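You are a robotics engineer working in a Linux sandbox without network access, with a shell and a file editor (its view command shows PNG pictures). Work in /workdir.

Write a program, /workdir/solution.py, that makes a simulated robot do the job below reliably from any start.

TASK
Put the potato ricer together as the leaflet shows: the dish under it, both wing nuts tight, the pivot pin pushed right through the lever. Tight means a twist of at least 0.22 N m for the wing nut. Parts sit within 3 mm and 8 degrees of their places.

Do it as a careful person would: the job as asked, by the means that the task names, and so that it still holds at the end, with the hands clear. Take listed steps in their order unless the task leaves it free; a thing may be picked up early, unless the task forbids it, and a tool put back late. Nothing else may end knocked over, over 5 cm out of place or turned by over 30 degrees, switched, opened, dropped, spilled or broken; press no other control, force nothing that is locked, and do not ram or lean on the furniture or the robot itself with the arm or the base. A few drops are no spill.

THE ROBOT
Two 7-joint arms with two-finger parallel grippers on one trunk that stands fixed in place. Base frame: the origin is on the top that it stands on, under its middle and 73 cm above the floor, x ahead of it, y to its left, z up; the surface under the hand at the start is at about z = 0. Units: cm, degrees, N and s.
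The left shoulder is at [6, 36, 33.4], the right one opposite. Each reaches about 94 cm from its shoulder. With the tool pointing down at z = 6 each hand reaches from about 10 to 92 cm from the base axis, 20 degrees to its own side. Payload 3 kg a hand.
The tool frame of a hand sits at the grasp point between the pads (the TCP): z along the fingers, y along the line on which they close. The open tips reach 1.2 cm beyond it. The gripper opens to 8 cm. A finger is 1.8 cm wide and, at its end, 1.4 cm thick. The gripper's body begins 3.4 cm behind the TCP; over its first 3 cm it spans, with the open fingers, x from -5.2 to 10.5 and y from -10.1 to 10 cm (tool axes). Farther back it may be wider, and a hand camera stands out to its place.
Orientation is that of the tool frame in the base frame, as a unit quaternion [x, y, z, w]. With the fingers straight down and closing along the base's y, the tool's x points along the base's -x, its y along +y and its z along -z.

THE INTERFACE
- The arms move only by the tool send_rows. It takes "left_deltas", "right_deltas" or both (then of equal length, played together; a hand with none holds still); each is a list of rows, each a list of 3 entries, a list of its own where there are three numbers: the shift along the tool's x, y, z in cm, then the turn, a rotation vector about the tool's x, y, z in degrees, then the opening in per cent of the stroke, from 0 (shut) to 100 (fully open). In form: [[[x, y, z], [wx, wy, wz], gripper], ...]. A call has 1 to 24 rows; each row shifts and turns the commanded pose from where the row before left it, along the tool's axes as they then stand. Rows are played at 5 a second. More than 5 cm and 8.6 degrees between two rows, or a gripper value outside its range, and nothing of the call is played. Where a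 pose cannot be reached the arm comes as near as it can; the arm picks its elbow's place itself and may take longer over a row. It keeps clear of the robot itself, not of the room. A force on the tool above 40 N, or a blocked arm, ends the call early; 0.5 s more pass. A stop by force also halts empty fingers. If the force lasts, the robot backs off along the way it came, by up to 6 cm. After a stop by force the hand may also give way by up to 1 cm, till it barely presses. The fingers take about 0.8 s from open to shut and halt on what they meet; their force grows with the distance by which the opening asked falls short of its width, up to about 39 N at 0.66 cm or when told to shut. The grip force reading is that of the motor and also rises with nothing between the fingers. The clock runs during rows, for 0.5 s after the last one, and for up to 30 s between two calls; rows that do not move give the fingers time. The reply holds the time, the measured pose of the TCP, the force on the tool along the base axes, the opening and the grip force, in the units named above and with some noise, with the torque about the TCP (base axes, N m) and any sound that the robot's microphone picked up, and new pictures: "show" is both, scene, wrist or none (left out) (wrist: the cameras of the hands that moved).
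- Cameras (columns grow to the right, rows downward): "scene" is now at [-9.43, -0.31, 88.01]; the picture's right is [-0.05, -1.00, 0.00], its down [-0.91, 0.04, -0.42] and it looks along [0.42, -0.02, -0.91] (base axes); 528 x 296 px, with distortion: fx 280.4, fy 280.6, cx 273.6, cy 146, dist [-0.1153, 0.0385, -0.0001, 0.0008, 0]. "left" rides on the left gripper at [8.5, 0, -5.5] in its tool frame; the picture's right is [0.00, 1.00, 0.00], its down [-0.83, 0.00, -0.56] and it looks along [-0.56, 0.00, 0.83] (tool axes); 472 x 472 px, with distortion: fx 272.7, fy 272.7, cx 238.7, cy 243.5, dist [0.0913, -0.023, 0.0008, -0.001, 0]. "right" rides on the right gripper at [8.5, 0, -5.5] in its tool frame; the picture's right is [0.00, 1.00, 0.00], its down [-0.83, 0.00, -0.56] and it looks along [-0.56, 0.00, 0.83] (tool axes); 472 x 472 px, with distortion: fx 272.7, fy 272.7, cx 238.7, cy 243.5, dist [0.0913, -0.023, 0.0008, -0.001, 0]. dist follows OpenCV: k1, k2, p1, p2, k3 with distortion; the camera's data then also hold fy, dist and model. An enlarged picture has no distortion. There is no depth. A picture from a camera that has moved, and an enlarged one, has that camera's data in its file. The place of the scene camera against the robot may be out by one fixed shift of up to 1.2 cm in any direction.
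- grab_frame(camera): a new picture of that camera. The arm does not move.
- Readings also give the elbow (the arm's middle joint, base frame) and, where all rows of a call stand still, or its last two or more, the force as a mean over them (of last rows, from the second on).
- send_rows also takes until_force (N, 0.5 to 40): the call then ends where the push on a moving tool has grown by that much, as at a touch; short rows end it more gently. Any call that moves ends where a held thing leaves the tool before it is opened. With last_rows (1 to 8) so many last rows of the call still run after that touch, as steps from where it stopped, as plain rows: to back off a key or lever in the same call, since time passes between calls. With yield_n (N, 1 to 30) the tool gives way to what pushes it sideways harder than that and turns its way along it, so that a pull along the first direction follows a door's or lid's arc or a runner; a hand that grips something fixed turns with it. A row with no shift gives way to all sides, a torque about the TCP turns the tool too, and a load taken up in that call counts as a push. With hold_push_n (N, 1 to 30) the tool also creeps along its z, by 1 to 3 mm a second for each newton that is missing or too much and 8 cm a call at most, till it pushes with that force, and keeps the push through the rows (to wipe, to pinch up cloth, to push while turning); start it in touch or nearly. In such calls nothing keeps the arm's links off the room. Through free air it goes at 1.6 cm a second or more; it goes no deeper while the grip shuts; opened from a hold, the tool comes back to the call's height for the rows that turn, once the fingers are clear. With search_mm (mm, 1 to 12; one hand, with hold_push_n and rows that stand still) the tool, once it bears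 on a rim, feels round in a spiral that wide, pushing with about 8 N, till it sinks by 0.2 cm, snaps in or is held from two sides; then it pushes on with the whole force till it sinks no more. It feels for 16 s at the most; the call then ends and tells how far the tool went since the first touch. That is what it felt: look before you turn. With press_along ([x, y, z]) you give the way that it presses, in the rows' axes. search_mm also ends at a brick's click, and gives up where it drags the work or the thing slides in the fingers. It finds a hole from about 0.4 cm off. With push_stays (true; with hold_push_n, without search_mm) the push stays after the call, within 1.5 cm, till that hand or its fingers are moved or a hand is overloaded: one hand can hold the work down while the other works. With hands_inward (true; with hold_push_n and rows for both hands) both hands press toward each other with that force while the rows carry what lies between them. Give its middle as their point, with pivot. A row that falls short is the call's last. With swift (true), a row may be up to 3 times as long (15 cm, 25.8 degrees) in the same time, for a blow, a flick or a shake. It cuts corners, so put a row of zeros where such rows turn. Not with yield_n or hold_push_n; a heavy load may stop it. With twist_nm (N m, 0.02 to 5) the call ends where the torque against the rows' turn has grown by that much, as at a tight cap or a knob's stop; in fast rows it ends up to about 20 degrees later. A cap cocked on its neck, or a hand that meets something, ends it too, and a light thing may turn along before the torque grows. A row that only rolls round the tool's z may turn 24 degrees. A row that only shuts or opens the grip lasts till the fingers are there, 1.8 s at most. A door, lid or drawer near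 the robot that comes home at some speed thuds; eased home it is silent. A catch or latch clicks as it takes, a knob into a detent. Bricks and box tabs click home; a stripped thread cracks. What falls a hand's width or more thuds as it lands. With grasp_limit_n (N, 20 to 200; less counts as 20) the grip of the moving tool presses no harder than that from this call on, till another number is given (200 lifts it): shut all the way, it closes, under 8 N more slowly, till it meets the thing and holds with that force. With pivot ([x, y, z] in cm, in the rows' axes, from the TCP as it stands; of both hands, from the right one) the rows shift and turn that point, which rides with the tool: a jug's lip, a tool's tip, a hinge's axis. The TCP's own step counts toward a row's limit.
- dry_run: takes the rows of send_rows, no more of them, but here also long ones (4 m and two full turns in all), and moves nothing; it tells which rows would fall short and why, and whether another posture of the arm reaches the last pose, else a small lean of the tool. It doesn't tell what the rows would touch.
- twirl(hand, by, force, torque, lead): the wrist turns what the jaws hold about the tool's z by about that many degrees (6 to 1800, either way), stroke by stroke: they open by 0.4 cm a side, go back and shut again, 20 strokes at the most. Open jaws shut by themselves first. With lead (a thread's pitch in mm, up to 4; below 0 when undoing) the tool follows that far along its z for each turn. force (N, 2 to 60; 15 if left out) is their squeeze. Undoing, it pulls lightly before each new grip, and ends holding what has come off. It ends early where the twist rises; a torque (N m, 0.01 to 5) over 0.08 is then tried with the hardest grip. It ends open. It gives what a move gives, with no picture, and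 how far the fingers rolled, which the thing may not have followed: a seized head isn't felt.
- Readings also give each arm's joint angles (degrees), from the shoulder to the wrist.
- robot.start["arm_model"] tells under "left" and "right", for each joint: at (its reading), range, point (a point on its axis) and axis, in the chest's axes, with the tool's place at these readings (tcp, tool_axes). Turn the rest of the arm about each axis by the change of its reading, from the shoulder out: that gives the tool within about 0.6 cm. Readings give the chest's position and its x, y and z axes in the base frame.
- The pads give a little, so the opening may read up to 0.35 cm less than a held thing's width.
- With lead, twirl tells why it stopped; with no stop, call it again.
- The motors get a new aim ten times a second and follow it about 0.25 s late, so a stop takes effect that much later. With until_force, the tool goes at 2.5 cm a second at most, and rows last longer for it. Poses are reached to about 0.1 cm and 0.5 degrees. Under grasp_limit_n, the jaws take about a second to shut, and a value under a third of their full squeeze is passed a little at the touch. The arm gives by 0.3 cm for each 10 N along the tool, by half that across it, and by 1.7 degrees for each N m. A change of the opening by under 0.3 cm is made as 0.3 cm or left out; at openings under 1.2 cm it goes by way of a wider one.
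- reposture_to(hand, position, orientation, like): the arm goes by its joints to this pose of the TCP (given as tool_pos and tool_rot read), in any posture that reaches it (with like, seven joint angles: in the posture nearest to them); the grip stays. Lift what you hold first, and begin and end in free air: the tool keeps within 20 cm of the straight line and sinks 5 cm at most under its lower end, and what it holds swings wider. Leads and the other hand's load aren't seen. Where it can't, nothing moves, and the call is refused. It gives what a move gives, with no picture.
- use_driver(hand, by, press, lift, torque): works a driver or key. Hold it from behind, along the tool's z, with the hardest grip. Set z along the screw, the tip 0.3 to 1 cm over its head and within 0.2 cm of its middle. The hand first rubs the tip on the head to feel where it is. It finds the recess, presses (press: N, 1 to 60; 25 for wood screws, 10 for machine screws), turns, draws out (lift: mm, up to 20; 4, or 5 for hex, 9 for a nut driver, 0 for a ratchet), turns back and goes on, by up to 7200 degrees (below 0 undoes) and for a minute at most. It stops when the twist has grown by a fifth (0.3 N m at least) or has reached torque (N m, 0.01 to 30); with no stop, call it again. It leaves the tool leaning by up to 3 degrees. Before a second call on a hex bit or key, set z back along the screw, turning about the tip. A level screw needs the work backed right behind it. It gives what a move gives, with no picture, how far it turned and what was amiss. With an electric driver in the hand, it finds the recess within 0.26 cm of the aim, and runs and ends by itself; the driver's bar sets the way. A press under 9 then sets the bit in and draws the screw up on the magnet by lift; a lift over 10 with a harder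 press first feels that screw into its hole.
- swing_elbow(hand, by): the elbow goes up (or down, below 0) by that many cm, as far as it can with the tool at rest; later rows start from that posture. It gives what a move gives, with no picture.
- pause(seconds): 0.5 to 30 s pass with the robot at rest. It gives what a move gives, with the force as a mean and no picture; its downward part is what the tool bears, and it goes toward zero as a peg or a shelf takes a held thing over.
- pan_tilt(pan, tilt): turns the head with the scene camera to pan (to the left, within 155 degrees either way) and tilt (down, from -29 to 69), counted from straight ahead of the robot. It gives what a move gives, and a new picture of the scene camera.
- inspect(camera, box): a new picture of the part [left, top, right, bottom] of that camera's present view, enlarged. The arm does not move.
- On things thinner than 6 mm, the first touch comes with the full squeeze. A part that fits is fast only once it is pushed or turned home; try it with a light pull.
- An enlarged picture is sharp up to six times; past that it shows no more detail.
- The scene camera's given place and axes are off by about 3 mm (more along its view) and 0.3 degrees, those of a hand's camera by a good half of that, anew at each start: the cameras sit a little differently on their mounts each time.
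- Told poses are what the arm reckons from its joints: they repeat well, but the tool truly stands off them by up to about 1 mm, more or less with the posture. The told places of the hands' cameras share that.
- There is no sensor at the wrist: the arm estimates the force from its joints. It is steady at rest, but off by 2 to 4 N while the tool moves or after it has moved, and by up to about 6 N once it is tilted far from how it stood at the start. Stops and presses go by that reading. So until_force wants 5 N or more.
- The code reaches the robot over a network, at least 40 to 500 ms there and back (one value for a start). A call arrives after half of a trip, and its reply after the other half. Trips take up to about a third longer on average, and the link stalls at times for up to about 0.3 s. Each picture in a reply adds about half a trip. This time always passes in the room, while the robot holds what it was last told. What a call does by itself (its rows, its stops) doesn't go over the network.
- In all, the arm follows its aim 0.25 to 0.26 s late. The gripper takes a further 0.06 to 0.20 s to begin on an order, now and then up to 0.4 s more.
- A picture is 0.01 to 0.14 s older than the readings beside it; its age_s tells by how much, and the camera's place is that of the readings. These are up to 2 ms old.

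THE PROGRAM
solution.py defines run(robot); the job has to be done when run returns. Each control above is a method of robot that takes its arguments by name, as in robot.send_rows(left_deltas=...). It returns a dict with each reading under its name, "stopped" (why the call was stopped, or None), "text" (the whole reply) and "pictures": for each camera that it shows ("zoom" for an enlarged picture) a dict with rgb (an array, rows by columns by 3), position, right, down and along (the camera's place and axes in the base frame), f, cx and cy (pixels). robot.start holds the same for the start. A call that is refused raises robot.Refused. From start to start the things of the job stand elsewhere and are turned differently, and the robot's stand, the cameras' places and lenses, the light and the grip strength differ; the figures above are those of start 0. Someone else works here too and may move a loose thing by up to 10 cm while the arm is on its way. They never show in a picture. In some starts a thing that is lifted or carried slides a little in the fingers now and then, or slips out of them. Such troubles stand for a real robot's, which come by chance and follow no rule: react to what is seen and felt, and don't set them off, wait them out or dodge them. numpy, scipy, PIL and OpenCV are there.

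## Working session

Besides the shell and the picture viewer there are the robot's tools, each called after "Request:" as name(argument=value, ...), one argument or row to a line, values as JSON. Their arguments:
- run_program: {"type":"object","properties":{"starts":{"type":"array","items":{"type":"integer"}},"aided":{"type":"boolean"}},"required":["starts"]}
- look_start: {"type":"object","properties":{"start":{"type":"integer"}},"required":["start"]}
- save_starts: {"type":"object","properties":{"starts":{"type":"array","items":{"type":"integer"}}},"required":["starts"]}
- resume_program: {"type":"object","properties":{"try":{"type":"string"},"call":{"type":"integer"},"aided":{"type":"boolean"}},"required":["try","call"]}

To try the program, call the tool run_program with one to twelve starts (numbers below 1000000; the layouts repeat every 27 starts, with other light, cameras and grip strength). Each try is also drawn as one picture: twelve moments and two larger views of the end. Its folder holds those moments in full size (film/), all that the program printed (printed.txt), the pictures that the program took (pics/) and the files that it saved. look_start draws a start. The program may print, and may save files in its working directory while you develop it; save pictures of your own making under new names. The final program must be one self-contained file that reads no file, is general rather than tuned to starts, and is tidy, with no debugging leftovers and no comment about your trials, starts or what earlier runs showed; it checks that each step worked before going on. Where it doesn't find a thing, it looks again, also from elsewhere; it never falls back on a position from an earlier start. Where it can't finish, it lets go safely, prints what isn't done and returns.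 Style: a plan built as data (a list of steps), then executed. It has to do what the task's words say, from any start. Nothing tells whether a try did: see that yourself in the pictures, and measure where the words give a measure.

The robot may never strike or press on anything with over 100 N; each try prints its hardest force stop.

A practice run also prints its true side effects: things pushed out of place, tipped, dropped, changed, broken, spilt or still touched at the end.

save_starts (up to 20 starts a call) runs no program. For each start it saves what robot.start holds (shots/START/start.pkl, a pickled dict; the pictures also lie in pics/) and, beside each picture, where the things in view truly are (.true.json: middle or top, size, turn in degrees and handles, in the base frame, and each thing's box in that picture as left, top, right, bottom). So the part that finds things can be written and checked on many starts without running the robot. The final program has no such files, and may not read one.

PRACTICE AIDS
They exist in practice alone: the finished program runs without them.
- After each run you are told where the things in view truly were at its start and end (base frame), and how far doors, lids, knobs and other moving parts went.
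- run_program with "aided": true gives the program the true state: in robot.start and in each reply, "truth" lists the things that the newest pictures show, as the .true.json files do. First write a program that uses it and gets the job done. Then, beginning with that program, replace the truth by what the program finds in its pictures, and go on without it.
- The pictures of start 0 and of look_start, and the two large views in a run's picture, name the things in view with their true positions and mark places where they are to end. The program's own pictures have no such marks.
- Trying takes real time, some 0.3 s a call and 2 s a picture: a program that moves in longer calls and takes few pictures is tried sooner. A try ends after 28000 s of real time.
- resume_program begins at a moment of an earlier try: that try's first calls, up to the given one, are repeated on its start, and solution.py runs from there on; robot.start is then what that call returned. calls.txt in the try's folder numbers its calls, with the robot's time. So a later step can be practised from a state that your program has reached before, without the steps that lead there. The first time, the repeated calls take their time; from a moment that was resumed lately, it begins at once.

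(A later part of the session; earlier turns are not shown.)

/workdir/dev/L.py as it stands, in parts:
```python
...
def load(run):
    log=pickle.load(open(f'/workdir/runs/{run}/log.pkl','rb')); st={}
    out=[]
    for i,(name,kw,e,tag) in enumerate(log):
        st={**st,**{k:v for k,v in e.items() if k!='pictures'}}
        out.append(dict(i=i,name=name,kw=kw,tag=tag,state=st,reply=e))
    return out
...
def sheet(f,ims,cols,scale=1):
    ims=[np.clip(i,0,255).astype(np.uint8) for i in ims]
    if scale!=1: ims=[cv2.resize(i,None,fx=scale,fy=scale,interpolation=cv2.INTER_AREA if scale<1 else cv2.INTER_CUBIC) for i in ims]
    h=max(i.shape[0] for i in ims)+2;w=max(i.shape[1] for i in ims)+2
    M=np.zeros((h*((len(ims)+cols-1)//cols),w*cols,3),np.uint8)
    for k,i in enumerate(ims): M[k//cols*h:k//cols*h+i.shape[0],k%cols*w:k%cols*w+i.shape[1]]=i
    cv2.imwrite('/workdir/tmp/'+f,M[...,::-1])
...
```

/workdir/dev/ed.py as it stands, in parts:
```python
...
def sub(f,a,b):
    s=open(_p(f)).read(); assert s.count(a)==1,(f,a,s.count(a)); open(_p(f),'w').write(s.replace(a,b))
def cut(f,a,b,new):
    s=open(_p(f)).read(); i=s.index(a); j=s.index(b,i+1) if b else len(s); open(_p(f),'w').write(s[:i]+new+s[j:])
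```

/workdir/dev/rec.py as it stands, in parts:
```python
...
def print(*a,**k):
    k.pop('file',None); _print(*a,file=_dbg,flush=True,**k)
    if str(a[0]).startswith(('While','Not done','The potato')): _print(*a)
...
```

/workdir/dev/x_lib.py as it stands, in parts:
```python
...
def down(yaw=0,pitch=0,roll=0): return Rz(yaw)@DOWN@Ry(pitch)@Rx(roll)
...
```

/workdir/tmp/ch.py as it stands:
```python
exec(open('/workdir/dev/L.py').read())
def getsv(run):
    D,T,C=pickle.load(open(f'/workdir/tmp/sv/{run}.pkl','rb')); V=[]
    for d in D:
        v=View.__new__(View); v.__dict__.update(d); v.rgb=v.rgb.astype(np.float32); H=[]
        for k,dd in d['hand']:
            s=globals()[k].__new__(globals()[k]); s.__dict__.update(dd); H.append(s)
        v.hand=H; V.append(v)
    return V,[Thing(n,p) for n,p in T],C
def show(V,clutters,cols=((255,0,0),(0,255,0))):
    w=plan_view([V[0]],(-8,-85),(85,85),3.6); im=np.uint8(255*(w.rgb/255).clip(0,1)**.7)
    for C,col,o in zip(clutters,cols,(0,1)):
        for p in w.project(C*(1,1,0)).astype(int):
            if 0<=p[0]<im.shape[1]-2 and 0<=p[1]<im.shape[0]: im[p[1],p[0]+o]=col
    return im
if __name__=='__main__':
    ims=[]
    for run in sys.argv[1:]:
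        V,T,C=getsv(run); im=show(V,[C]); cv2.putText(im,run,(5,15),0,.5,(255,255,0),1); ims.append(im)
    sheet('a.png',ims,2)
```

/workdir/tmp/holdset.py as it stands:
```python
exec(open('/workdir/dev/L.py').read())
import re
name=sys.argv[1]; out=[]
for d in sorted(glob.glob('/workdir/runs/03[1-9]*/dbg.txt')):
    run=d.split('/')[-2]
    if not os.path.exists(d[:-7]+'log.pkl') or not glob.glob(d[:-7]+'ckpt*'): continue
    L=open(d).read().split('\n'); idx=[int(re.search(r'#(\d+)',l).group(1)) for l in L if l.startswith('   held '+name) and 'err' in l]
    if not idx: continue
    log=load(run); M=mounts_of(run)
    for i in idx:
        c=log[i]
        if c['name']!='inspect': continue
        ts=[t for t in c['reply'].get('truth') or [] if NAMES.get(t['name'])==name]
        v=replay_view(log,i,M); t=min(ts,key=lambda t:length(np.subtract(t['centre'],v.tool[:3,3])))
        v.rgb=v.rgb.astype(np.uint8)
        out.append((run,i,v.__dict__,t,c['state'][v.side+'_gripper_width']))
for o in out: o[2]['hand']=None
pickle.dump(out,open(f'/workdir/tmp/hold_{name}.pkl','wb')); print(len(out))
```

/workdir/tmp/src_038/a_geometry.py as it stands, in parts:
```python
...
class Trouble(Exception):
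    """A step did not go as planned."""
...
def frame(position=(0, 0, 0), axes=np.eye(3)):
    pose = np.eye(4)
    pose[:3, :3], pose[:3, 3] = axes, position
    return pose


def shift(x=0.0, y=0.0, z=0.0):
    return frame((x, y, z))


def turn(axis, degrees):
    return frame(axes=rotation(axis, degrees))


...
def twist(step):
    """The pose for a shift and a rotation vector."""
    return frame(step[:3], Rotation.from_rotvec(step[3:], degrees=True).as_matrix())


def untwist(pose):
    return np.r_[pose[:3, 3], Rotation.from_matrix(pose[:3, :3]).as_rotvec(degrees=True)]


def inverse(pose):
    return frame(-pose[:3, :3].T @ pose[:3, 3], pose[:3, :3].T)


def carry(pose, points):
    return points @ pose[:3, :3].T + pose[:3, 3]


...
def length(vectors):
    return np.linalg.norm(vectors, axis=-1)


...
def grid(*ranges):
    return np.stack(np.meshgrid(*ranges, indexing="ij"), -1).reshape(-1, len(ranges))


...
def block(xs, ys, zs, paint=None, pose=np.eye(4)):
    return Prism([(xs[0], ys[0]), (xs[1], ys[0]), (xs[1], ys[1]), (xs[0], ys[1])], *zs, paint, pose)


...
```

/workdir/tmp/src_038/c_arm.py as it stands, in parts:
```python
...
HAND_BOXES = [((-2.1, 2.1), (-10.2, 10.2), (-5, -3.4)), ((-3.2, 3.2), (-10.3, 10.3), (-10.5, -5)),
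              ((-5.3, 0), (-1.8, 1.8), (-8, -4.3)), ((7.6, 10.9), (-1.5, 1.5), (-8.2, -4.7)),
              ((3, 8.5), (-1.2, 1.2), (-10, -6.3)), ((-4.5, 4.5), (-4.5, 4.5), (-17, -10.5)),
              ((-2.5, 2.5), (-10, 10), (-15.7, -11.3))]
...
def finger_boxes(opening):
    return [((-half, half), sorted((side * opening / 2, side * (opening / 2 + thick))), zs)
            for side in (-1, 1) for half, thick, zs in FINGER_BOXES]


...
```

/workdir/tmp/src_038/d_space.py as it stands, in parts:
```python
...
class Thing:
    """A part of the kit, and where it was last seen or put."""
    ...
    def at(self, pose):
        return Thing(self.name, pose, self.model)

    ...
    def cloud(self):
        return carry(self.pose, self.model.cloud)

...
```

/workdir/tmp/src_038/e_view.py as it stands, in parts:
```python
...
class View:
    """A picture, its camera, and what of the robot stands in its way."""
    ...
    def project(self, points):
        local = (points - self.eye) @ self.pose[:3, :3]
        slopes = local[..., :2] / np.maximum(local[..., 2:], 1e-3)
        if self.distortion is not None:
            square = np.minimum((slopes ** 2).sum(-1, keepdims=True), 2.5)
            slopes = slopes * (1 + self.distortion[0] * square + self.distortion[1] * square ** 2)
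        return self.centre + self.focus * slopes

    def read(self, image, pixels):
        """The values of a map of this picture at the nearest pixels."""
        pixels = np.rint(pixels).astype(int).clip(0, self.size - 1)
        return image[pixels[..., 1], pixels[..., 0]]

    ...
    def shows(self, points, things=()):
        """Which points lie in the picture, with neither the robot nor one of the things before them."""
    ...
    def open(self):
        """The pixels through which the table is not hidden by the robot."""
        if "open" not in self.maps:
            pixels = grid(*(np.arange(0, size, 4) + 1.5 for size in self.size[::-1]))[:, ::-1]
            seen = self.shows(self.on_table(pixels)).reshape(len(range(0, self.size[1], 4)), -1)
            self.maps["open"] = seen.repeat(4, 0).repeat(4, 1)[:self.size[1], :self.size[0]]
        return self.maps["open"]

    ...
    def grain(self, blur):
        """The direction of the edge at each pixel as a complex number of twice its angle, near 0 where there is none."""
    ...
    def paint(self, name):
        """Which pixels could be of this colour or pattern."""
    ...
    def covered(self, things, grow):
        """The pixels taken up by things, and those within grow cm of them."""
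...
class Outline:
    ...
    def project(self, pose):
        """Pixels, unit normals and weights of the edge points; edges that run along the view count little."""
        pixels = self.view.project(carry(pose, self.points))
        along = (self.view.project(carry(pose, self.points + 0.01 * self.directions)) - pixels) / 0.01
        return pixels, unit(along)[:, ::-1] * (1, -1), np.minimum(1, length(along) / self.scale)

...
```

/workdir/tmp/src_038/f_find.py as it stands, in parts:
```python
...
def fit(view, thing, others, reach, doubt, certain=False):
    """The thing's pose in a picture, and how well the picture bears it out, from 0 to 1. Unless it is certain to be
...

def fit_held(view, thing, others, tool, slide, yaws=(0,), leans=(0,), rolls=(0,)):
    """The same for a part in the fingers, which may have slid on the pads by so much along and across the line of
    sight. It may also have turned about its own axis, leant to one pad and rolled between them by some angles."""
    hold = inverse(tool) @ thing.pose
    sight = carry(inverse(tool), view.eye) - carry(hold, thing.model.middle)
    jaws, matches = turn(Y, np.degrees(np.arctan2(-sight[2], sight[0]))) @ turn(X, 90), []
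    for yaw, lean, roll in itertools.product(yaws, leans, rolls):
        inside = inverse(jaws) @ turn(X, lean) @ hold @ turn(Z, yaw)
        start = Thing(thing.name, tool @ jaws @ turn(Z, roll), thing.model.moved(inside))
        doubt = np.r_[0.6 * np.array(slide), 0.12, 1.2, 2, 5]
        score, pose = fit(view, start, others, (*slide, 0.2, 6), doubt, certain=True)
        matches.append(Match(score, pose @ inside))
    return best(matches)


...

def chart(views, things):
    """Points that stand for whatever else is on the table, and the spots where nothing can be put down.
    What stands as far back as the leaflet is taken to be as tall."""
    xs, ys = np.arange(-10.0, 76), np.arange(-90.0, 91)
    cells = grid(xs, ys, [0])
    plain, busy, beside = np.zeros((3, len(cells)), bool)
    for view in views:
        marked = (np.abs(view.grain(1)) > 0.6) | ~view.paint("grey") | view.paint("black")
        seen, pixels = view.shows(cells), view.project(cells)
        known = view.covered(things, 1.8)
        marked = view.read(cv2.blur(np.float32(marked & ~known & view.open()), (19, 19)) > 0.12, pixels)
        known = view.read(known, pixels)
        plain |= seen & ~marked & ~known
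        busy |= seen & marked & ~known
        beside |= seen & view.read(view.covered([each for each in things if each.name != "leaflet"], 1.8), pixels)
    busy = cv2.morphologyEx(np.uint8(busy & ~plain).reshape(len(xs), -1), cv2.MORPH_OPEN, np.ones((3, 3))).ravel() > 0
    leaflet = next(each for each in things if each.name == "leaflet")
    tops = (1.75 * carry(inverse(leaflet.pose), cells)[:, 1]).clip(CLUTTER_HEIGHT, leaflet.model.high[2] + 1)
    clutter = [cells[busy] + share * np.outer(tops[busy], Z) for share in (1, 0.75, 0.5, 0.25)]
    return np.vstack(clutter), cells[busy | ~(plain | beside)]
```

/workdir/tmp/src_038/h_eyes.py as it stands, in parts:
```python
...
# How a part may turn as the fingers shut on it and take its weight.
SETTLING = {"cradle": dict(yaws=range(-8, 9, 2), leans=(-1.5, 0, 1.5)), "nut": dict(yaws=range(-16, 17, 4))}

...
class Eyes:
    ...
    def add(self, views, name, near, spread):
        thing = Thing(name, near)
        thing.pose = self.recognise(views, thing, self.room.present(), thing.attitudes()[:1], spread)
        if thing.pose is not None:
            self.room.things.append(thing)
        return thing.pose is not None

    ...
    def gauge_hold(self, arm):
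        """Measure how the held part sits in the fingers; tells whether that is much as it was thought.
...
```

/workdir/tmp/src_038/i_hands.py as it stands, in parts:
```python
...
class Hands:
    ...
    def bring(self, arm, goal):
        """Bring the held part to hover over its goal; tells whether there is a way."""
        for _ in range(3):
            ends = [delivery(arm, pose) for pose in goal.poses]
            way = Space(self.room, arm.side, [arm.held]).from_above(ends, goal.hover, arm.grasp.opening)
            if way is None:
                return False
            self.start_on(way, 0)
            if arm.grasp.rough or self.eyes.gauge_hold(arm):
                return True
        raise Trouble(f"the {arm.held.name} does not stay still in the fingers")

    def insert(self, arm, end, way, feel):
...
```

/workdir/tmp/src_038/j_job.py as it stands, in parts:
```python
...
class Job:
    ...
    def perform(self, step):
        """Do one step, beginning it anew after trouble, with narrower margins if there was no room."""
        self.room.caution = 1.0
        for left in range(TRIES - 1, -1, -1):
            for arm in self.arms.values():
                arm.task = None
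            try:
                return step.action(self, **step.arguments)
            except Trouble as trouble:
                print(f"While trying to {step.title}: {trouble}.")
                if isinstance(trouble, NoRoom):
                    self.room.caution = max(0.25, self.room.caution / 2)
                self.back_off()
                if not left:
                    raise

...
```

View /workdir/tmp/a.png

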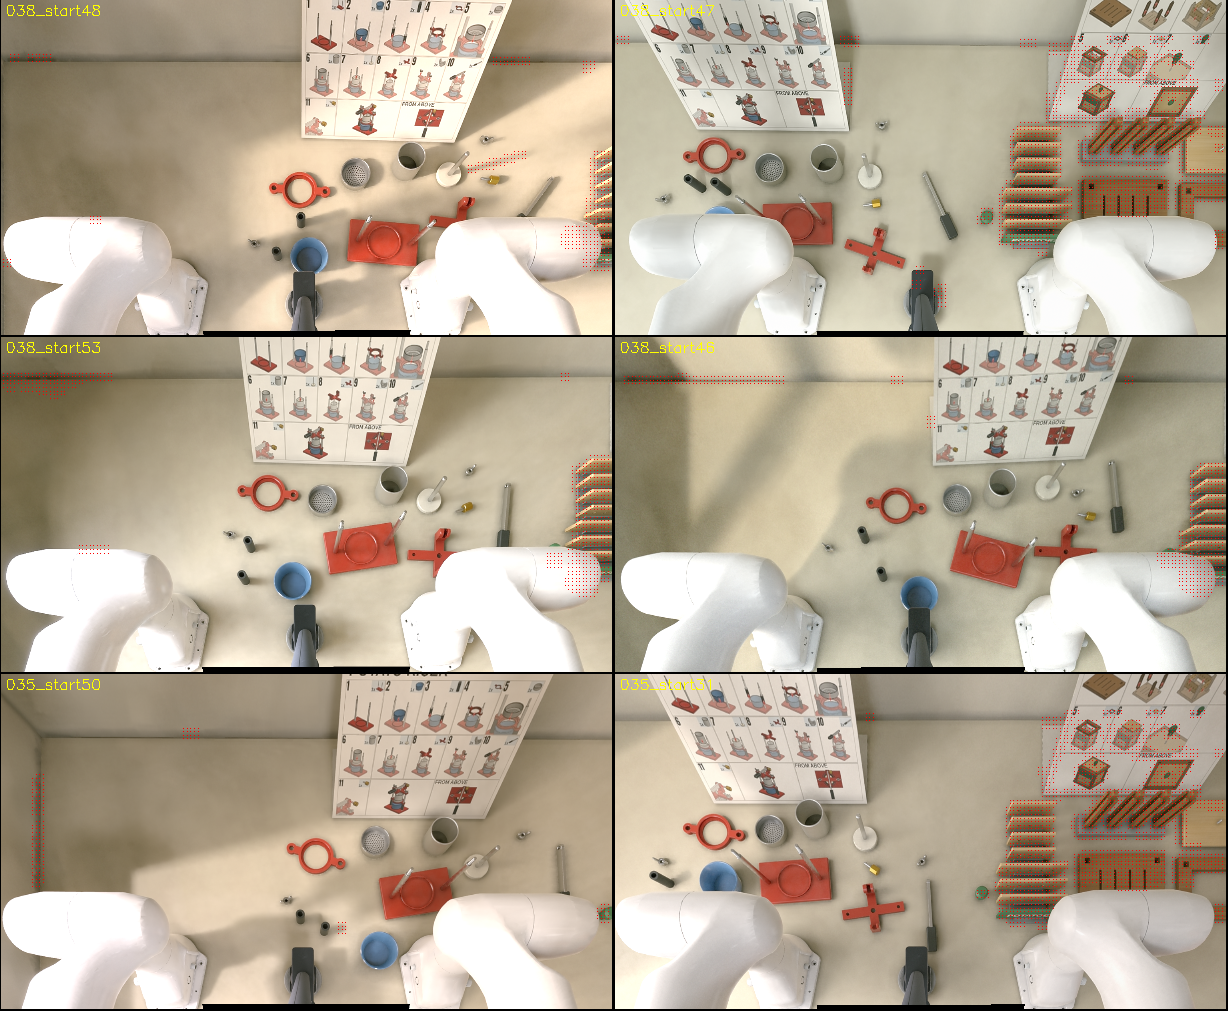

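```bash
cd /workdir && python3 - <<'E'
exec(open('/workdir/dev/ed.py').read())
cut('f_find.py','def chart(views, things):','    leaflet = next(each','''def chart(views, things):
    """Points that stand for whatever else is on the table, and the spots where nothing can be put down. A narrow mark
    without colour is taken for a shadow, and what stands as far back as the leaflet is taken to be as tall."""
    xs, ys = np.arange(-10.0, 76), np.arange(-90.0, 91)
    cells = grid(xs, ys, [0])
    plain, busy, tinted, beside = np.zeros((4, len(cells)), bool)
    for view in views:
        seen, pixels, known = view.shows(cells), view.project(cells), view.covered(things, 1.8)
        marks = (np.abs(view.grain(1)) > 0.6) | ~view.paint("grey") | view.paint("black"), ~view.paint("grey")
        marked, coloured = (view.read(cv2.blur(np.float32(each & ~known & view.open()), (19, 19)) > 0.12, pixels)
                            for each in marks)
        unknown = seen & ~view.read(known, pixels)
        plain |= unknown & ~marked
        busy |= unknown & marked
        tinted |= unknown & coloured
        beside |= seen & view.read(view.covered([each for each in things if each.name != "leaflet"], 1.8), pixels)
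    busy = np.any([cv2.morphologyEx(np.uint8(each & ~plain).reshape(len(xs), -1), cv2.MORPH_OPEN, np.ones((size, size)))
                   for each, size in ((tinted, 3), (busy, 5))], 0).ravel()
''')
E
cat dev/ed.py; cat > tmp/ch2.py <<'E'
__name__='x'
exec(open('/workdir/tmp/ch.py').read())
ims=[]
for f in sorted(glob.glob('/workdir/tmp/sv/*.pkl')):
    run=f.split('/')[-1][:-4]; V,T,C=getsv(run); N,U=chart(V,T)
    K=np.vstack([t.cloud() for t in T if t.name!='leaflet'])[:,:2]; tr=cKDTree(K)
    print(run,len(C)//4,len(N)//4,'near kit: old',(tr.query(C[:,:2])[0]<10).sum()//4,'new',(tr.query(N[:,:2])[0]<10).sum()//4,flush=True)
    if run in sys.argv: im=show(V,[C,N]); cv2.putText(im,run,(5,15),0,.5,(255,255,0),1); ims.append(im)
sheet('a.png',ims,2)
E
python3 tmp/ch2.py 038_start48 038_start47 035_start50 035_start31
```

```text
def _p(f): return '/workdir/dev/src/'+f+('' if f.endswith('.py') else '.py')
def sub(f,a,b):
    s=open(_p(f)).read(); assert s.count(a)==1,(f,a,s.count(a)); open(_p(f),'w').write(s.replace(a,b))
def cut(f,a,b,new):
    s=open(_p(f)).read(); i=s.index(a); j=s.index(b,i+1) if b else len(s); open(_p(f),'w').write(s[:i]+new+s[j:])
031_start54 613 331 near kit: old 0 new 0
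031_start65 2041 1685 near kit: old 0 new 0
031_start66 2399 2010 near kit: old 9 new 0
031_start76 294 33 near kit: old 14 new 11
032_start28 616 348 near kit: old 19 new 0
032_start32 484 265 near kit: old 7 new 0
032_start36 410 268 near kit: old 9 new 0
032_start45 598 542 near kit: old 11 new 8
032_start50 184 41 near kit: old 10 new 11
032_start57 359 44 near kit: old 31 new 11
032_start88 638 455 near kit: old 64 new 23
032_start93 2280 2018 near kit: old 31 new 0
035_start28 632 349 near kit: old 19 new 0
035_start29 622 610 near kit: old 0 new 0
035_start31 2145 1802 near kit: old 0 new 0
035_start32 430 207 near kit: old 1 new 0
035_start35 2244 1974 near kit: old 0 new 0
035_start37 656 475 near kit: old 6 new 2
035_start40 428 256 near kit: old 9 new 0
035_start50 193 33 near kit: old 22 new 6
038_start43 457 269 near kit: old 0 new 0
038_start44 402 304 near kit: old 7 new 2
038_start46 672 488 near kit: old 0 new 0
038_start47 2366 1964 near kit: old 33 new 11
038_start48 475 312 near kit: old 55 new 0
038_start51 2179 1937 near kit: old 8 new 8
038_start52 2081 1700 near kit: old 5 new 5
038_start53 697 663 near kit: old 0 new 0
```

View /workdir/tmp/a.png

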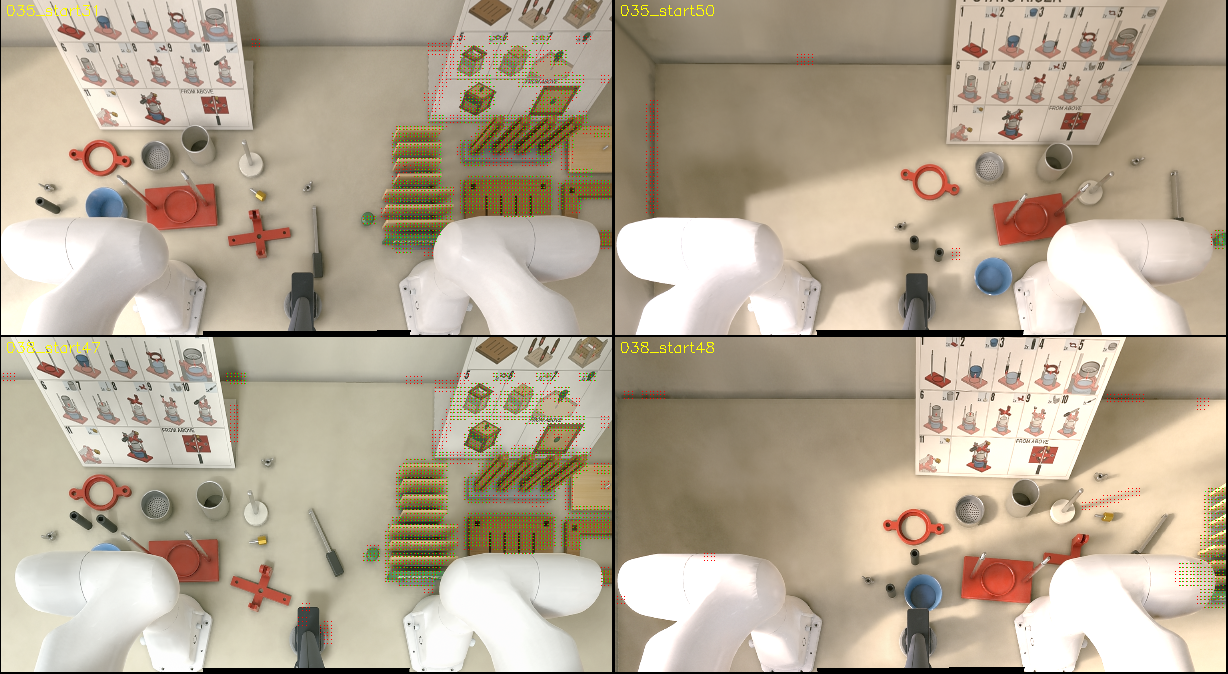

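```bash
cd /workdir && python3 - <<'E'
exec(open('/workdir/dev/ed.py').read())
cut('f_find.py','    busy = np.any([cv2.morph','    leaflet = next(each','''    tinted, broad, busy = (cv2.morphologyEx(np.uint8(each & ~plain).reshape(len(xs), -1), cv2.MORPH_OPEN,
                                            np.ones((size, size))) for each, size in ((tinted, 3), (busy, 5), (busy, 3)))
    busy = (busy & cv2.dilate(tinted | broad, np.ones((17, 17)))).ravel() > 0
''')
sub('f_find.py','''A narrow mark
    without colour is taken for a shadow, and what stands as far back as the leaflet is taken to be as tall."""''','''A narrow mark
    by itself and without colour is taken for a shadow; what stands as far back as the leaflet is taken to be as tall."""''')
E
(python3 tmp/ch2.py 038_start48 > tmp/o1.txt 2>&1 &); python3 tmp/holdset.py pin; grep -h "^hold pin" runs/03[5-8]*/dbg.txt | head -70; sleep 45; cat tmp/o1.txt
```

```text
80
hold pin [-0.28  0.    0.07  0.13 -1.22 -0.17] 0.8
hold pin [-0.11 -0.   -0.01 -0.14  9.17  0.38] 0.75
hold pin [ 0.06  0.    0.09  0.05 -2.71  0.05] 0.73
hold pin [-0.06 -0.   -0.07  0.19 -1.18  0.31] 0.67
hold pin [-0.11  0.    0.07 -0.34 -0.57 -0.15] 0.66
hold pin [-0.02 -0.03 -0.05  0.4  -0.36  0.65] 0.79
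hold pin [ 0.01  0.   -0.    0.18  0.1   0.05] 0.72
hold pin [-0.05  0.   -0.04  0.18 -1.45  0.02] 0.69
hold pin [-0.01  0.    0.01 -0.04 -0.87 -0.05] 0.65
hold pin [-0.01 -0.    0.01 -0.03 -0.9  -0.06] 0.79
hold pin [-0.11  0.    0.08 -0.38 -0.52 -0.04] 0.71
hold pin [-0.05 -0.02 -0.1   0.92 -0.37  0.78] 0.68
hold pin [ 0.01 -0.01 -0.01  0.41  0.03  0.76] 0.75
hold pin [-0.03  0.   -0.01  0.08  3.88 -0.08] 0.66
hold pin [-0.01  0.    0.    0.04 -0.2   0.11] 0.74
hold pin [-0.03 -0.   -0.01  0.07 -0.88  0.01] 0.78
hold pin [-0.14 -0.    0.09 -0.19 -0.62 -0.12] 0.69
hold pin [-0.12  0.    0.14  0.48 -1.14  0.61] 0.81
hold pin [-0.06  0.   -0.08  0.09  4.5  -0.49] 0.69
hold pin [ 0.06 -0.    0.08 -0.01 -4.76  0.01] 0.75
hold pin [-0.06  0.   -0.08  0.09  4.68 -0.  ] 0.69
hold pin [ 0.05 -0.    0.08 -0.02 -4.64  0.05] 0.75
hold pin [-0.06  0.   -0.08 -0.01  4.57 -0.1 ] 0.7
hold pin [ 0.05 -0.    0.08 -0.02 -4.63  0.09] 0.75
hold pin [-0.06  0.   -0.08  0.1   4.85  0.06] 0.67
hold pin [ 0.05 -0.    0.08 -0.08 -4.79 -0.01] 0.75
hold pin [-0.06  0.   -0.08  0.09  4.77  0.01] 0.67
hold pin [ 0.05 -0.    0.08 -0.1  -4.76  0.03] 0.73
hold pin [-0.06  0.   -0.08  0.03  4.6  -0.02] 0.69
hold pin [ 0.05 -0.    0.08 -0.1  -4.57 -0.03] 0.75
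hold pin [-0.06  0.   -0.08  0.03  4.72 -0.  ] 0.71
hold pin [ 0.05 -0.    0.08 -0.09 -4.72  0.  ] 0.74
hold pin [-0.06  0.   -0.08  0.1   4.76  0.03] 0.7
hold pin [ 0.05 -0.    0.08 -0.06 -4.75  0.04] 0.75
hold pin [-0.06  0.   -0.08  0.1   4.67  0.03] 0.69
hold pin [ 0.05 -0.    0.08 -0.04 -4.59  0.02] 0.76
hold pin [-0.06  0.   -0.08  0.09  4.93  0.03] 0.69
hold pin [ 0.05 -0.    0.08 -0.1  -4.94 -0.05] 0.76
hold pin [-0.06  0.   -0.08  0.1   4.73  0.02] 0.67
hold pin [ 0.05 -0.    0.08 -0.1  -4.75  0.03] 0.77
hold pin [-0.06  0.   -0.08  0.04  4.73  0.04] 0.68
hold pin [ 0.05 -0.    0.08 -0.09 -4.73 -0.04] 0.77
hold pin [-0.01  0.    0.   -0.14 -0.08 -0.02] 0.81
hold pin [-0.19 -0.    0.1   0.07 -0.96 -0.04] 0.76
hold pin [-0.06  0.   -0.09 -0.01  4.88 -0.04] 0.72
hold pin [-0.01 -0.    0.01  0.24  0.13  0.62] 0.73
hold pin [-0.18  0.    0.1  -0.16 -1.48  0.09] 0.79
hold pin [ 0.01  0.   -0.    0.09 -0.07  0.24] 0.75
hold pin [ 0.01 -0.03 -0.    0.61 -0.73  0.54] 0.79
hold pin [ 0.01  0.   -0.01  0.07  0.39  0.23] 0.83
hold pin [-0.01 -0.   -0.    0.2   2.59  0.27] 0.74
hold pin [-0.   -0.    0.    0.06  0.05  0.02] 0.65
hold pin [-0.02  0.02 -0.04 -0.59  0.2  -0.75] 0.74
hold pin [-0.    0.01 -0.01 -0.2  -1.31 -0.14] 0.78
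hold pin [-0.05  0.01 -0.08  0.07  3.35 -0.13] 0.75
hold pin [ 0.   -0.    0.01  0.12  0.02  0.18] 0.71
031_start54 613 415 near kit: old 0 new 0
031_start65 2041 2034 near kit: old 0 new 0
031_start66 2399 2301 near kit: old 9 new 0
031_start76 294 42 near kit: old 14 new 14
032_start28 616 362 near kit: old 19 new 2
032_start32 484 354 near kit: old 7 new 0
032_start36 410 311 near kit: old 9 new 0
032_start45 598 579 near kit: old 11 new 11
032_start50 184 48 near kit: old 10 new 12
032_start57 359 47 near kit: old 31 new 11
032_start88 638 480 near kit: old 64 new 31
032_start93 2280 2256 near kit: old 31 new 0
035_start28 632 369 near kit: old 19 new 2
035_start29 622 646 near kit: old 0 new 0
035_start31 2145 2148 near kit: old 0 new 0
035_start32 430 260 near kit: old 1 new 1
035_start35 2244 2187 near kit: old 0 new 0
035_start37 656 520 near kit: old 6 new 6
035_start40 428 315 near kit: old 9 new 0
035_start50 193 40 near kit: old 22 new 10
038_start43 457 361 near kit: old 0 new 0
038_start44 402 321 near kit: old 7 new 7
038_start46 672 501 near kit: old 0 new 0
038_start47 2366 2276 near kit: old 33 new 12
038_start48 475 325 near kit: old 55 new 0
038_start51 2179 2178 near kit: old 8 new 8
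```

```bash
cd /workdir && python3 - <<'E'
exec(open('/workdir/dev/ed.py').read())
sub('f_find.py','def fit_held(view, thing, others, tool, slide, yaws=(0,), leans=(0,), rolls=(0,)):','def fit_held(view, thing, others, tool, slide, swivel=6, yaws=(0,), leans=(0,), rolls=(0,)):')
sub('f_find.py','''        doubt = np.r_[0.6 * np.array(slide), 0.12, 1.2, 2, 5]
        score, pose = fit(view, start, others, (*slide, 0.2, 6), doubt, certain=True)''','''        doubt = np.r_[0.6 * np.array(slide), 0.12, 1.2, 2, swivel / 1.2]
        score, pose = fit(view, start, others, (*slide, 0.2, swivel), doubt, certain=True)''')
E
cat > tmp/t7.py <<'E'
exec(open('/workdir/dev/L.py').read())
D=pickle.load(open('/workdir/tmp/hold_pin.pkl','rb')); rng=np.random.default_rng(0)
def mk(d,w):
    v=View.__new__(View); v.__dict__.update(d); v.rgb=v.rgb.astype(np.float32); v.maps={}
    v.hand=[block(*box,pose=v.tool) for box in np.add(finger_boxes(w)+HAND_BOXES[:1],(-0.1,0.1))]; return v
def V0(v,t):
    m=fit_held(v,t,[],v.tool,(.06,.7)); s=fit_held(v,t.at(m.pose),[],v.tool,(.7,.7))
    return s if s.score>1.06*m.score else m
def V1(v,t):
    m=fit_held(v,t,[],v.tool,(.06,.7),1); s=fit_held(v,t.at(m.pose),[],v.tool,(.7,.7))
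    return s if s.score>1.06*m.score else m
def V2(v,t):
    m=fit_held(v,t,[],v.tool,(.06,.7),1); s=fit_held(v,t.at(m.pose),[],v.tool,(.7,.7),1)
    m=s if s.score>1.06*m.score else m; s=fit_held(v,t.at(m.pose),[],v.tool,(.7,.7))
    return s if s.score>1.15*m.score else m
tip=np.array([[-2.3,0,1.]]); E={k:[] for k in '012'}; seen=collections.Counter() if 0 else {}
for run,i,d,c,w in D:
    seen[run]=seen.get(run,0)+1
    if seen[run]>4: continue
    v=mk(d,w); P=frame(c['centre'])@turn(Z,c['yaw'])@shift(.1,0,-1); t=Thing('pin',P); line=''
    for rep in range(2):
        Q=P@twist(rng.normal(0,1,6)*(.06,.03,.06,0,0,.5)); line=''
        for k,f in zip('012',(V0,V1,V2)):
            m=f(v,t.at(Q)); e=(carry(inverse(P)@m.pose,tip)-tip)[0]; E[k].append((length(e[1:]),abs(untwist(inverse(P)@m.pose)[4]))); line+=' z%.2f r%.1f (%.2f)'%(e[2],untwist(inverse(P)@m.pose)[4],m.score)
        if max(E[k][-1][0] for k in E)>.2: print(run,i,'tilt',c['tilt'],line)
for k in E: a=np.array(E[k]); print(k,len(a),np.percentile(a[:,0],[50,80,90,97]),np.percentile(a[:,1],[50,80,90,97]))
E
python3 tmp/t7.py
```

```text
031_start54 475 tilt 0  z0.20 r2.5 (0.74) z0.25 r2.6 (0.74) z0.11 r0.7 (0.68)
031_start54 475 tilt 0  z0.14 r2.3 (0.72) z0.24 r2.6 (0.74) z0.06 r0.9 (0.69)
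032_start45 519 tilt 0  z-0.56 r-3.6 (0.80) z-0.03 r0.3 (0.75) z-0.22 r0.8 (0.83)
032_start88 531 tilt 0  z-0.40 r-3.4 (0.83) z-0.40 r-3.4 (0.82) z-0.04 r0.9 (0.82)
032_start88 534 tilt 4  z0.30 r5.1 (0.75) z0.26 r5.1 (0.77) z-0.11 r0.3 (0.71)
032_start88 534 tilt 4  z0.28 r5.1 (0.77) z0.27 r5.2 (0.76) z-0.10 r0.3 (0.71)
032_start93 600 tilt 0  z0.26 r4.0 (0.61) z0.15 r3.7 (0.62) z-0.00 r1.6 (0.59)
032_start93 600 tilt 0  z0.26 r4.0 (0.60) z0.16 r3.7 (0.62) z-0.00 r1.6 (0.59)
035_start28 595 tilt 7  z-0.39 r-9.1 (0.75) z-0.27 r-4.7 (0.69) z-0.40 r-9.1 (0.75)
035_start28 595 tilt 7  z-0.40 r-9.1 (0.75) z-0.25 r-4.3 (0.69) z-0.25 r-4.3 (0.69)
038_start43 556 tilt 3  z-0.25 r-0.1 (0.70) z-0.25 r-0.2 (0.69) z-0.23 r0.1 (0.69)
038_start43 556 tilt 3  z0.27 r4.6 (0.68) z-0.26 r-0.3 (0.69) z-0.23 r0.1 (0.69)
038_start44 571 tilt 4  z-0.28 r-0.1 (0.77) z-0.29 r-0.3 (0.74) z-0.27 r-0.1 (0.77)
038_start44 571 tilt 4  z-0.27 r-0.1 (0.75) z-0.28 r-0.3 (0.74) z-0.28 r-0.1 (0.77)
038_start47 556 tilt 0  z0.22 r2.5 (0.74) z0.14 r1.0 (0.74) z0.14 r1.0 (0.74)
038_start51 649 tilt 0  z-0.27 r-3.7 (0.76) z-0.07 r-0.2 (0.74) z-0.07 r-0.2 (0.74)
038_start51 649 tilt 0  z-0.20 r-3.7 (0.75) z0.05 r0.5 (0.81) z0.05 r0.5 (0.81)
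038_start51 656 tilt 3  z0.19 r1.6 (0.66) z-0.31 r0.1 (0.74) z-0.30 r0.4 (0.73)
038_start51 656 tilt 3  z-0.36 r0.0 (0.72) z-0.01 r0.5 (0.66) z-0.01 r0.5 (0.66)
0 112 [0.09 0.15 0.27 0.38] [0.83 2.6  3.98 4.92]
1 112 [0.08 0.13 0.24 0.28] [0.56 1.51 3.35 4.47]
2 112 [0.08 0.12 0.16 0.27] [0.46 0.93 1.26 1.68]
```

```bash
cd /workdir && python3 - <<'E'
exec(open('/workdir/dev/ed.py').read())
sub('h_eyes.py','''SETTLING = {"cradle": dict(yaws=range(-8, 9, 2), leans=(-1.5, 0, 1.5)), "nut": dict(yaws=range(-16, 17, 4))}''','''SETTLING = {"cradle": dict(yaws=range(-8, 9, 2), leans=(-1.5, 0, 1.5)), "nut": dict(yaws=range(-16, 17, 4)),
            "pin": dict(swivel=1)}''')
sub('i_hands.py','''            if arm.grasp.rough or self.eyes.gauge_hold(arm):
                return True
        raise Trouble(f"the {arm.held.name} does not stay still in the fingers")
''','''            if arm.grasp.rough or self.eyes.gauge_hold(arm):
                break
        return True
''')
E
cat dev/slips.py; grep -H "^While" runs/03[1-8]*/dbg.txt | sed 's/runs\///; s/\/dbg.txt//; s/While trying to //' | awk '{k=$0; if(k!=p) print; p=k}' | cut -c1-150
```

```text
exec(open('/workdir/dev/L.py').read())
import re
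for d in sorted(glob.glob('/workdir/runs/*/dbg.txt')):
    run=d.split('/')[-2]
    if run[:3]<sys.argv[1] or not os.path.exists(d[:-7]+'log.pkl'): continue
    L=open(d).read().split('\n'); ev=[]
    for k,l in enumerate(L):
        m=re.search(r'the (\w+) slipped out',l)
        if m:
            n=[int(x) for ll in L[max(0,k-3):k] for x in re.findall(r'#(\d+)',ll)]
            ev.append((m.group(1),n[-1] if n else 0))
    if not ev: continue
    log=load(run)
    for name,i in ev:
        c=log[i]; h=c['kw'].get('hand') or next((s for s in SIDES if s+'_deltas' in c['kw']),'left'); T=toolpose(c,h)
        after=[t for e in log[i+3:i+14] for t in e['reply'].get('truth') or [] if NAMES.get(t['name'])==name]
        seen={(tuple(t['centre']),t['tilt']) for t in after}
        print(run,name,'#%d'%i,c['name'][:4],'tool',T[:3,3].round(0),sorted(seen,key=lambda s:length(np.subtract(s[0],T[:3,3])[:2]))[:2])
031_start65:slip on the first spacer: the spacer slipped out of the left hand.
031_start65:put on the second wing nut: the nut does not sit in its place.
031_start65:put on the second wing nut: no hand can get at the nut.
031_start66:put the bridge on the posts: no hand can get at the bridge.
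031_start76:put the sieve in the cradle: the sieve slipped out of the left hand.
032_start28:put the bridge on the posts: found no place to put the bridge down.
032_start28:put the bridge on the posts: reposture_to was refused: it found no way there; nothing moved.
032_start32:slide the cradle down the posts: the fingers did not close properly on the cradle.
032_start32:line up the eye of the lever: the fingers did not close properly on the lever.
032_start32:line up the eye of the lever: no hand reaches the lever.
032_start32:line up the eye of the lever: the fingers did not close properly on the lever.
032_start45:put on the first wing nut: no hand can get at the nut.
032_start50:set the stand within reach: the cradle slipped out of the right hand.
032_start50:set the stand within reach: the fingers met something on the way to the cradle.
032_start50:set the stand within reach: the cradle slipped out of the right hand.
032_start50:set the stand within reach: the cradle slipped out of the left hand.
032_start57:set the stand within reach: the cradle slipped out of the right hand.
032_start57:slip on the second spacer: no free way for the right arm.
032_start88:put the plunger in the barrel: the plunger slipped out of the left hand.
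032_start88:lay the lever in the bridge: the lever slipped out of the right hand.
032_start93:put on the second wing nut: the nut slipped out of the left hand.
032_start93:put the pivot pin in: no hand can get at the pin.
032_start93:put the pivot pin in: the fingers met something on the way to the pin.
032_start93:put the pivot pin in: found no place to put the pin down.
032_start93:put the pivot pin in: no hand can get at the pin.
035_start28:slip on the second spacer: reposture_to was refused: it found no way there; nothing moved.
035_start28:put on the second wing nut: the nut slipped out of the right hand.
035_start31:slide the cradle down the posts: the cradle does not sit in its place.
035_start31:slide the cradle down the posts: the cradle slipped out of the right hand.
035_start31:slide the cradle down the posts: the cradle was not found.
035_start32:slide the cradle down the posts: the fingers did not close properly on the cradle.
035_start35:slide the cradle down the posts: the cradle slipped out of the left hand.
035_start35:put on the second wing nut: the nut slipped out of the left hand.
035_start35:put on the second wing nut: no hand can get at the nut.
035_start35:put on the second wing nut: the nut was not found.
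035_start35:put on the second wing nut: no hand can get at the nut.
035_start35:put on the second wing nut: the nut was not found.
035_start37:put the plunger in the barrel: the plunger slipped out of the left hand.
035_start37:put the plunger in the barrel: the plunger slipped out of the right hand.
035_start50:put the bridge on the posts: the bridge slipped out of the left hand.
038_start43:put on the first wing nut: no hand can get at the nut.
038_start43:put the pivot pin in: the pin does not stay still in the fingers.
038_start48:set the stand within reach: the cradle was not seen between the fingers.
038_start48:put on the second wing nut: no hand can get at the nut.
038_start48:put on the second wing nut: the nut was not found.
038_start51:put the dish in its ring: the dish slipped out of the right hand.
038_start51:slide the cradle down the posts: the fingers did not close properly on the cradle.
038_start52:set the stand within reach: the lever slipped out of the left hand.
038_start52:set the stand within reach: the lever was not found.
038_start52:set the stand within reach: found no place to put the lever down.
038_start52:slip on the first spacer: the spacer slipped out of the left hand.
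038_start52:slip on the first spacer: the spacer does not sit in its place.
038_start52:slip on the first spacer: the spacer was not found.
038_start53:put the bridge on the posts: no free way for the left arm.
038_start53:put on the first wing nut: the nut slipped out of the right hand.
038_start53:put on the second wing nut: the nut slipped out of the right hand.
038_start53:put on the second wing nut: no hand can get at the nut.
038_start53:put on the second wing nut: the nut was not found.
```

```bash
cd /workdir && time python3 dev/slips.py 031 2>&1 | cut -c1-170
```

```text
031_start65 spacer #137 send tool [15. 66. 15.] [((16.6, 62.2, 1.1), 90), ((28.5, 68.0, 22.6), 0)]
031_start76 sieve #209 send tool [ 39. -20.  13.] [((39.1, -19.3, 1.0), 0)]
032_start50 cradle #86 send tool [31. -2.  8.] [((35.4, -3.1, 0.5), 0)]
032_start50 cradle #131 send tool [39. 18.  3.] [((40.0, 22.0, 0.5), 0)]
032_start50 cradle #152 send tool [39. 18.  8.] [((40.4, 22.6, 0.5), 0)]
032_start50 cradle #170 send tool [42. 26. 11.] [((41.3, 21.8, 0.5), 0)]
032_start50 cradle #188 send tool [40. 18.  8.] [((42.3, 22.1, 0.5), 0)]
032_start50 cradle #206 send tool [44. 26.  8.] [((42.8, 21.2, 0.5), 0)]
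032_start50 cradle #224 send tool [44. 25.  8.] []
032_start57 cradle #69 send tool [ 37. -11.   8.] [((31.7, -9.7, 0.5), 0)]
032_start88 plunger #232 send tool [ 42. -33.  23.] [((42.0, -33.1, 5.5), 0)]
032_start88 lever #492 send tool [ 34. -56.  13.] [((33.7, -55.2, 0.9), 0)]
032_start93 nut #399 send tool [18. 69. 18.] [((13.9, 69.1, 1.0), 0), ((18.6, 11.6, 17.8), 0)]
033_start50 cradle #70 send tool [39. 11. 27.] [((54.6, 17.8, 0.5), 0)]
034_start50 cradle #151 send tool [40. -2.  8.] [((40.8, 4.4, 0.5), 0)]
035_start28 nut #434 repo tool [ 39. -44.  27.] [((39.5, -44.4, 1.0), 0)]
035_start31 cradle #218 send tool [32. 12. 22.] [((27.8, 11.8, 15.0), 9)]
035_start35 cradle #185 send tool [39. 60. 10.] [((36.5, 57.5, 0.5), 0)]
035_start35 nut #424 repo tool [43. 60. 26.] [((43.1, 60.4, 1.0), 0), ((26.3, 7.5, 17.8), 0)]
035_start37 plunger #212 send tool [ 41. -33.  18.] [((41.4, -33.3, 5.5), 0)]
035_start37 plunger #233 send tool [ 41. -33.  23.] [((41.6, -33.5, 5.5), 0)]
035_start50 bridge #288 send tool [46. 15. 17.] [((45.7, 15.8, 2.4), 0)]
038_start51 dish #184 send tool [29. 26. 13.] [((26.2, 22.4, 2.2), 0)]
038_start51 dish #208 send tool [29. 26. 13.] [((26.5, 22.5, 2.2), 0)]
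038_start52 lever #73 send tool [ 50. -10.  15.] [((49.7, -9.9, 0.9), 0)]
038_start52 spacer #289 send tool [32. 56. 25.] [((39.2, 44.3, 2.3), 119), ((7.9, 63.2, 2.8), 0)]
038_start53 nut #312 send tool [29. 20. 25.] [((29.2, 20.3, 1.0), 0), ((45.9, -45.5, 1.0), 0)]
038_start53 nut #444 repo tool [ 37. -16.  27.] [((39.1, -30.9, 0.8), 124), ((27.2, 8.1, 17.8), 0)]
real	0m2.441s
user	0m1.666s
sys	0m0.740s
```

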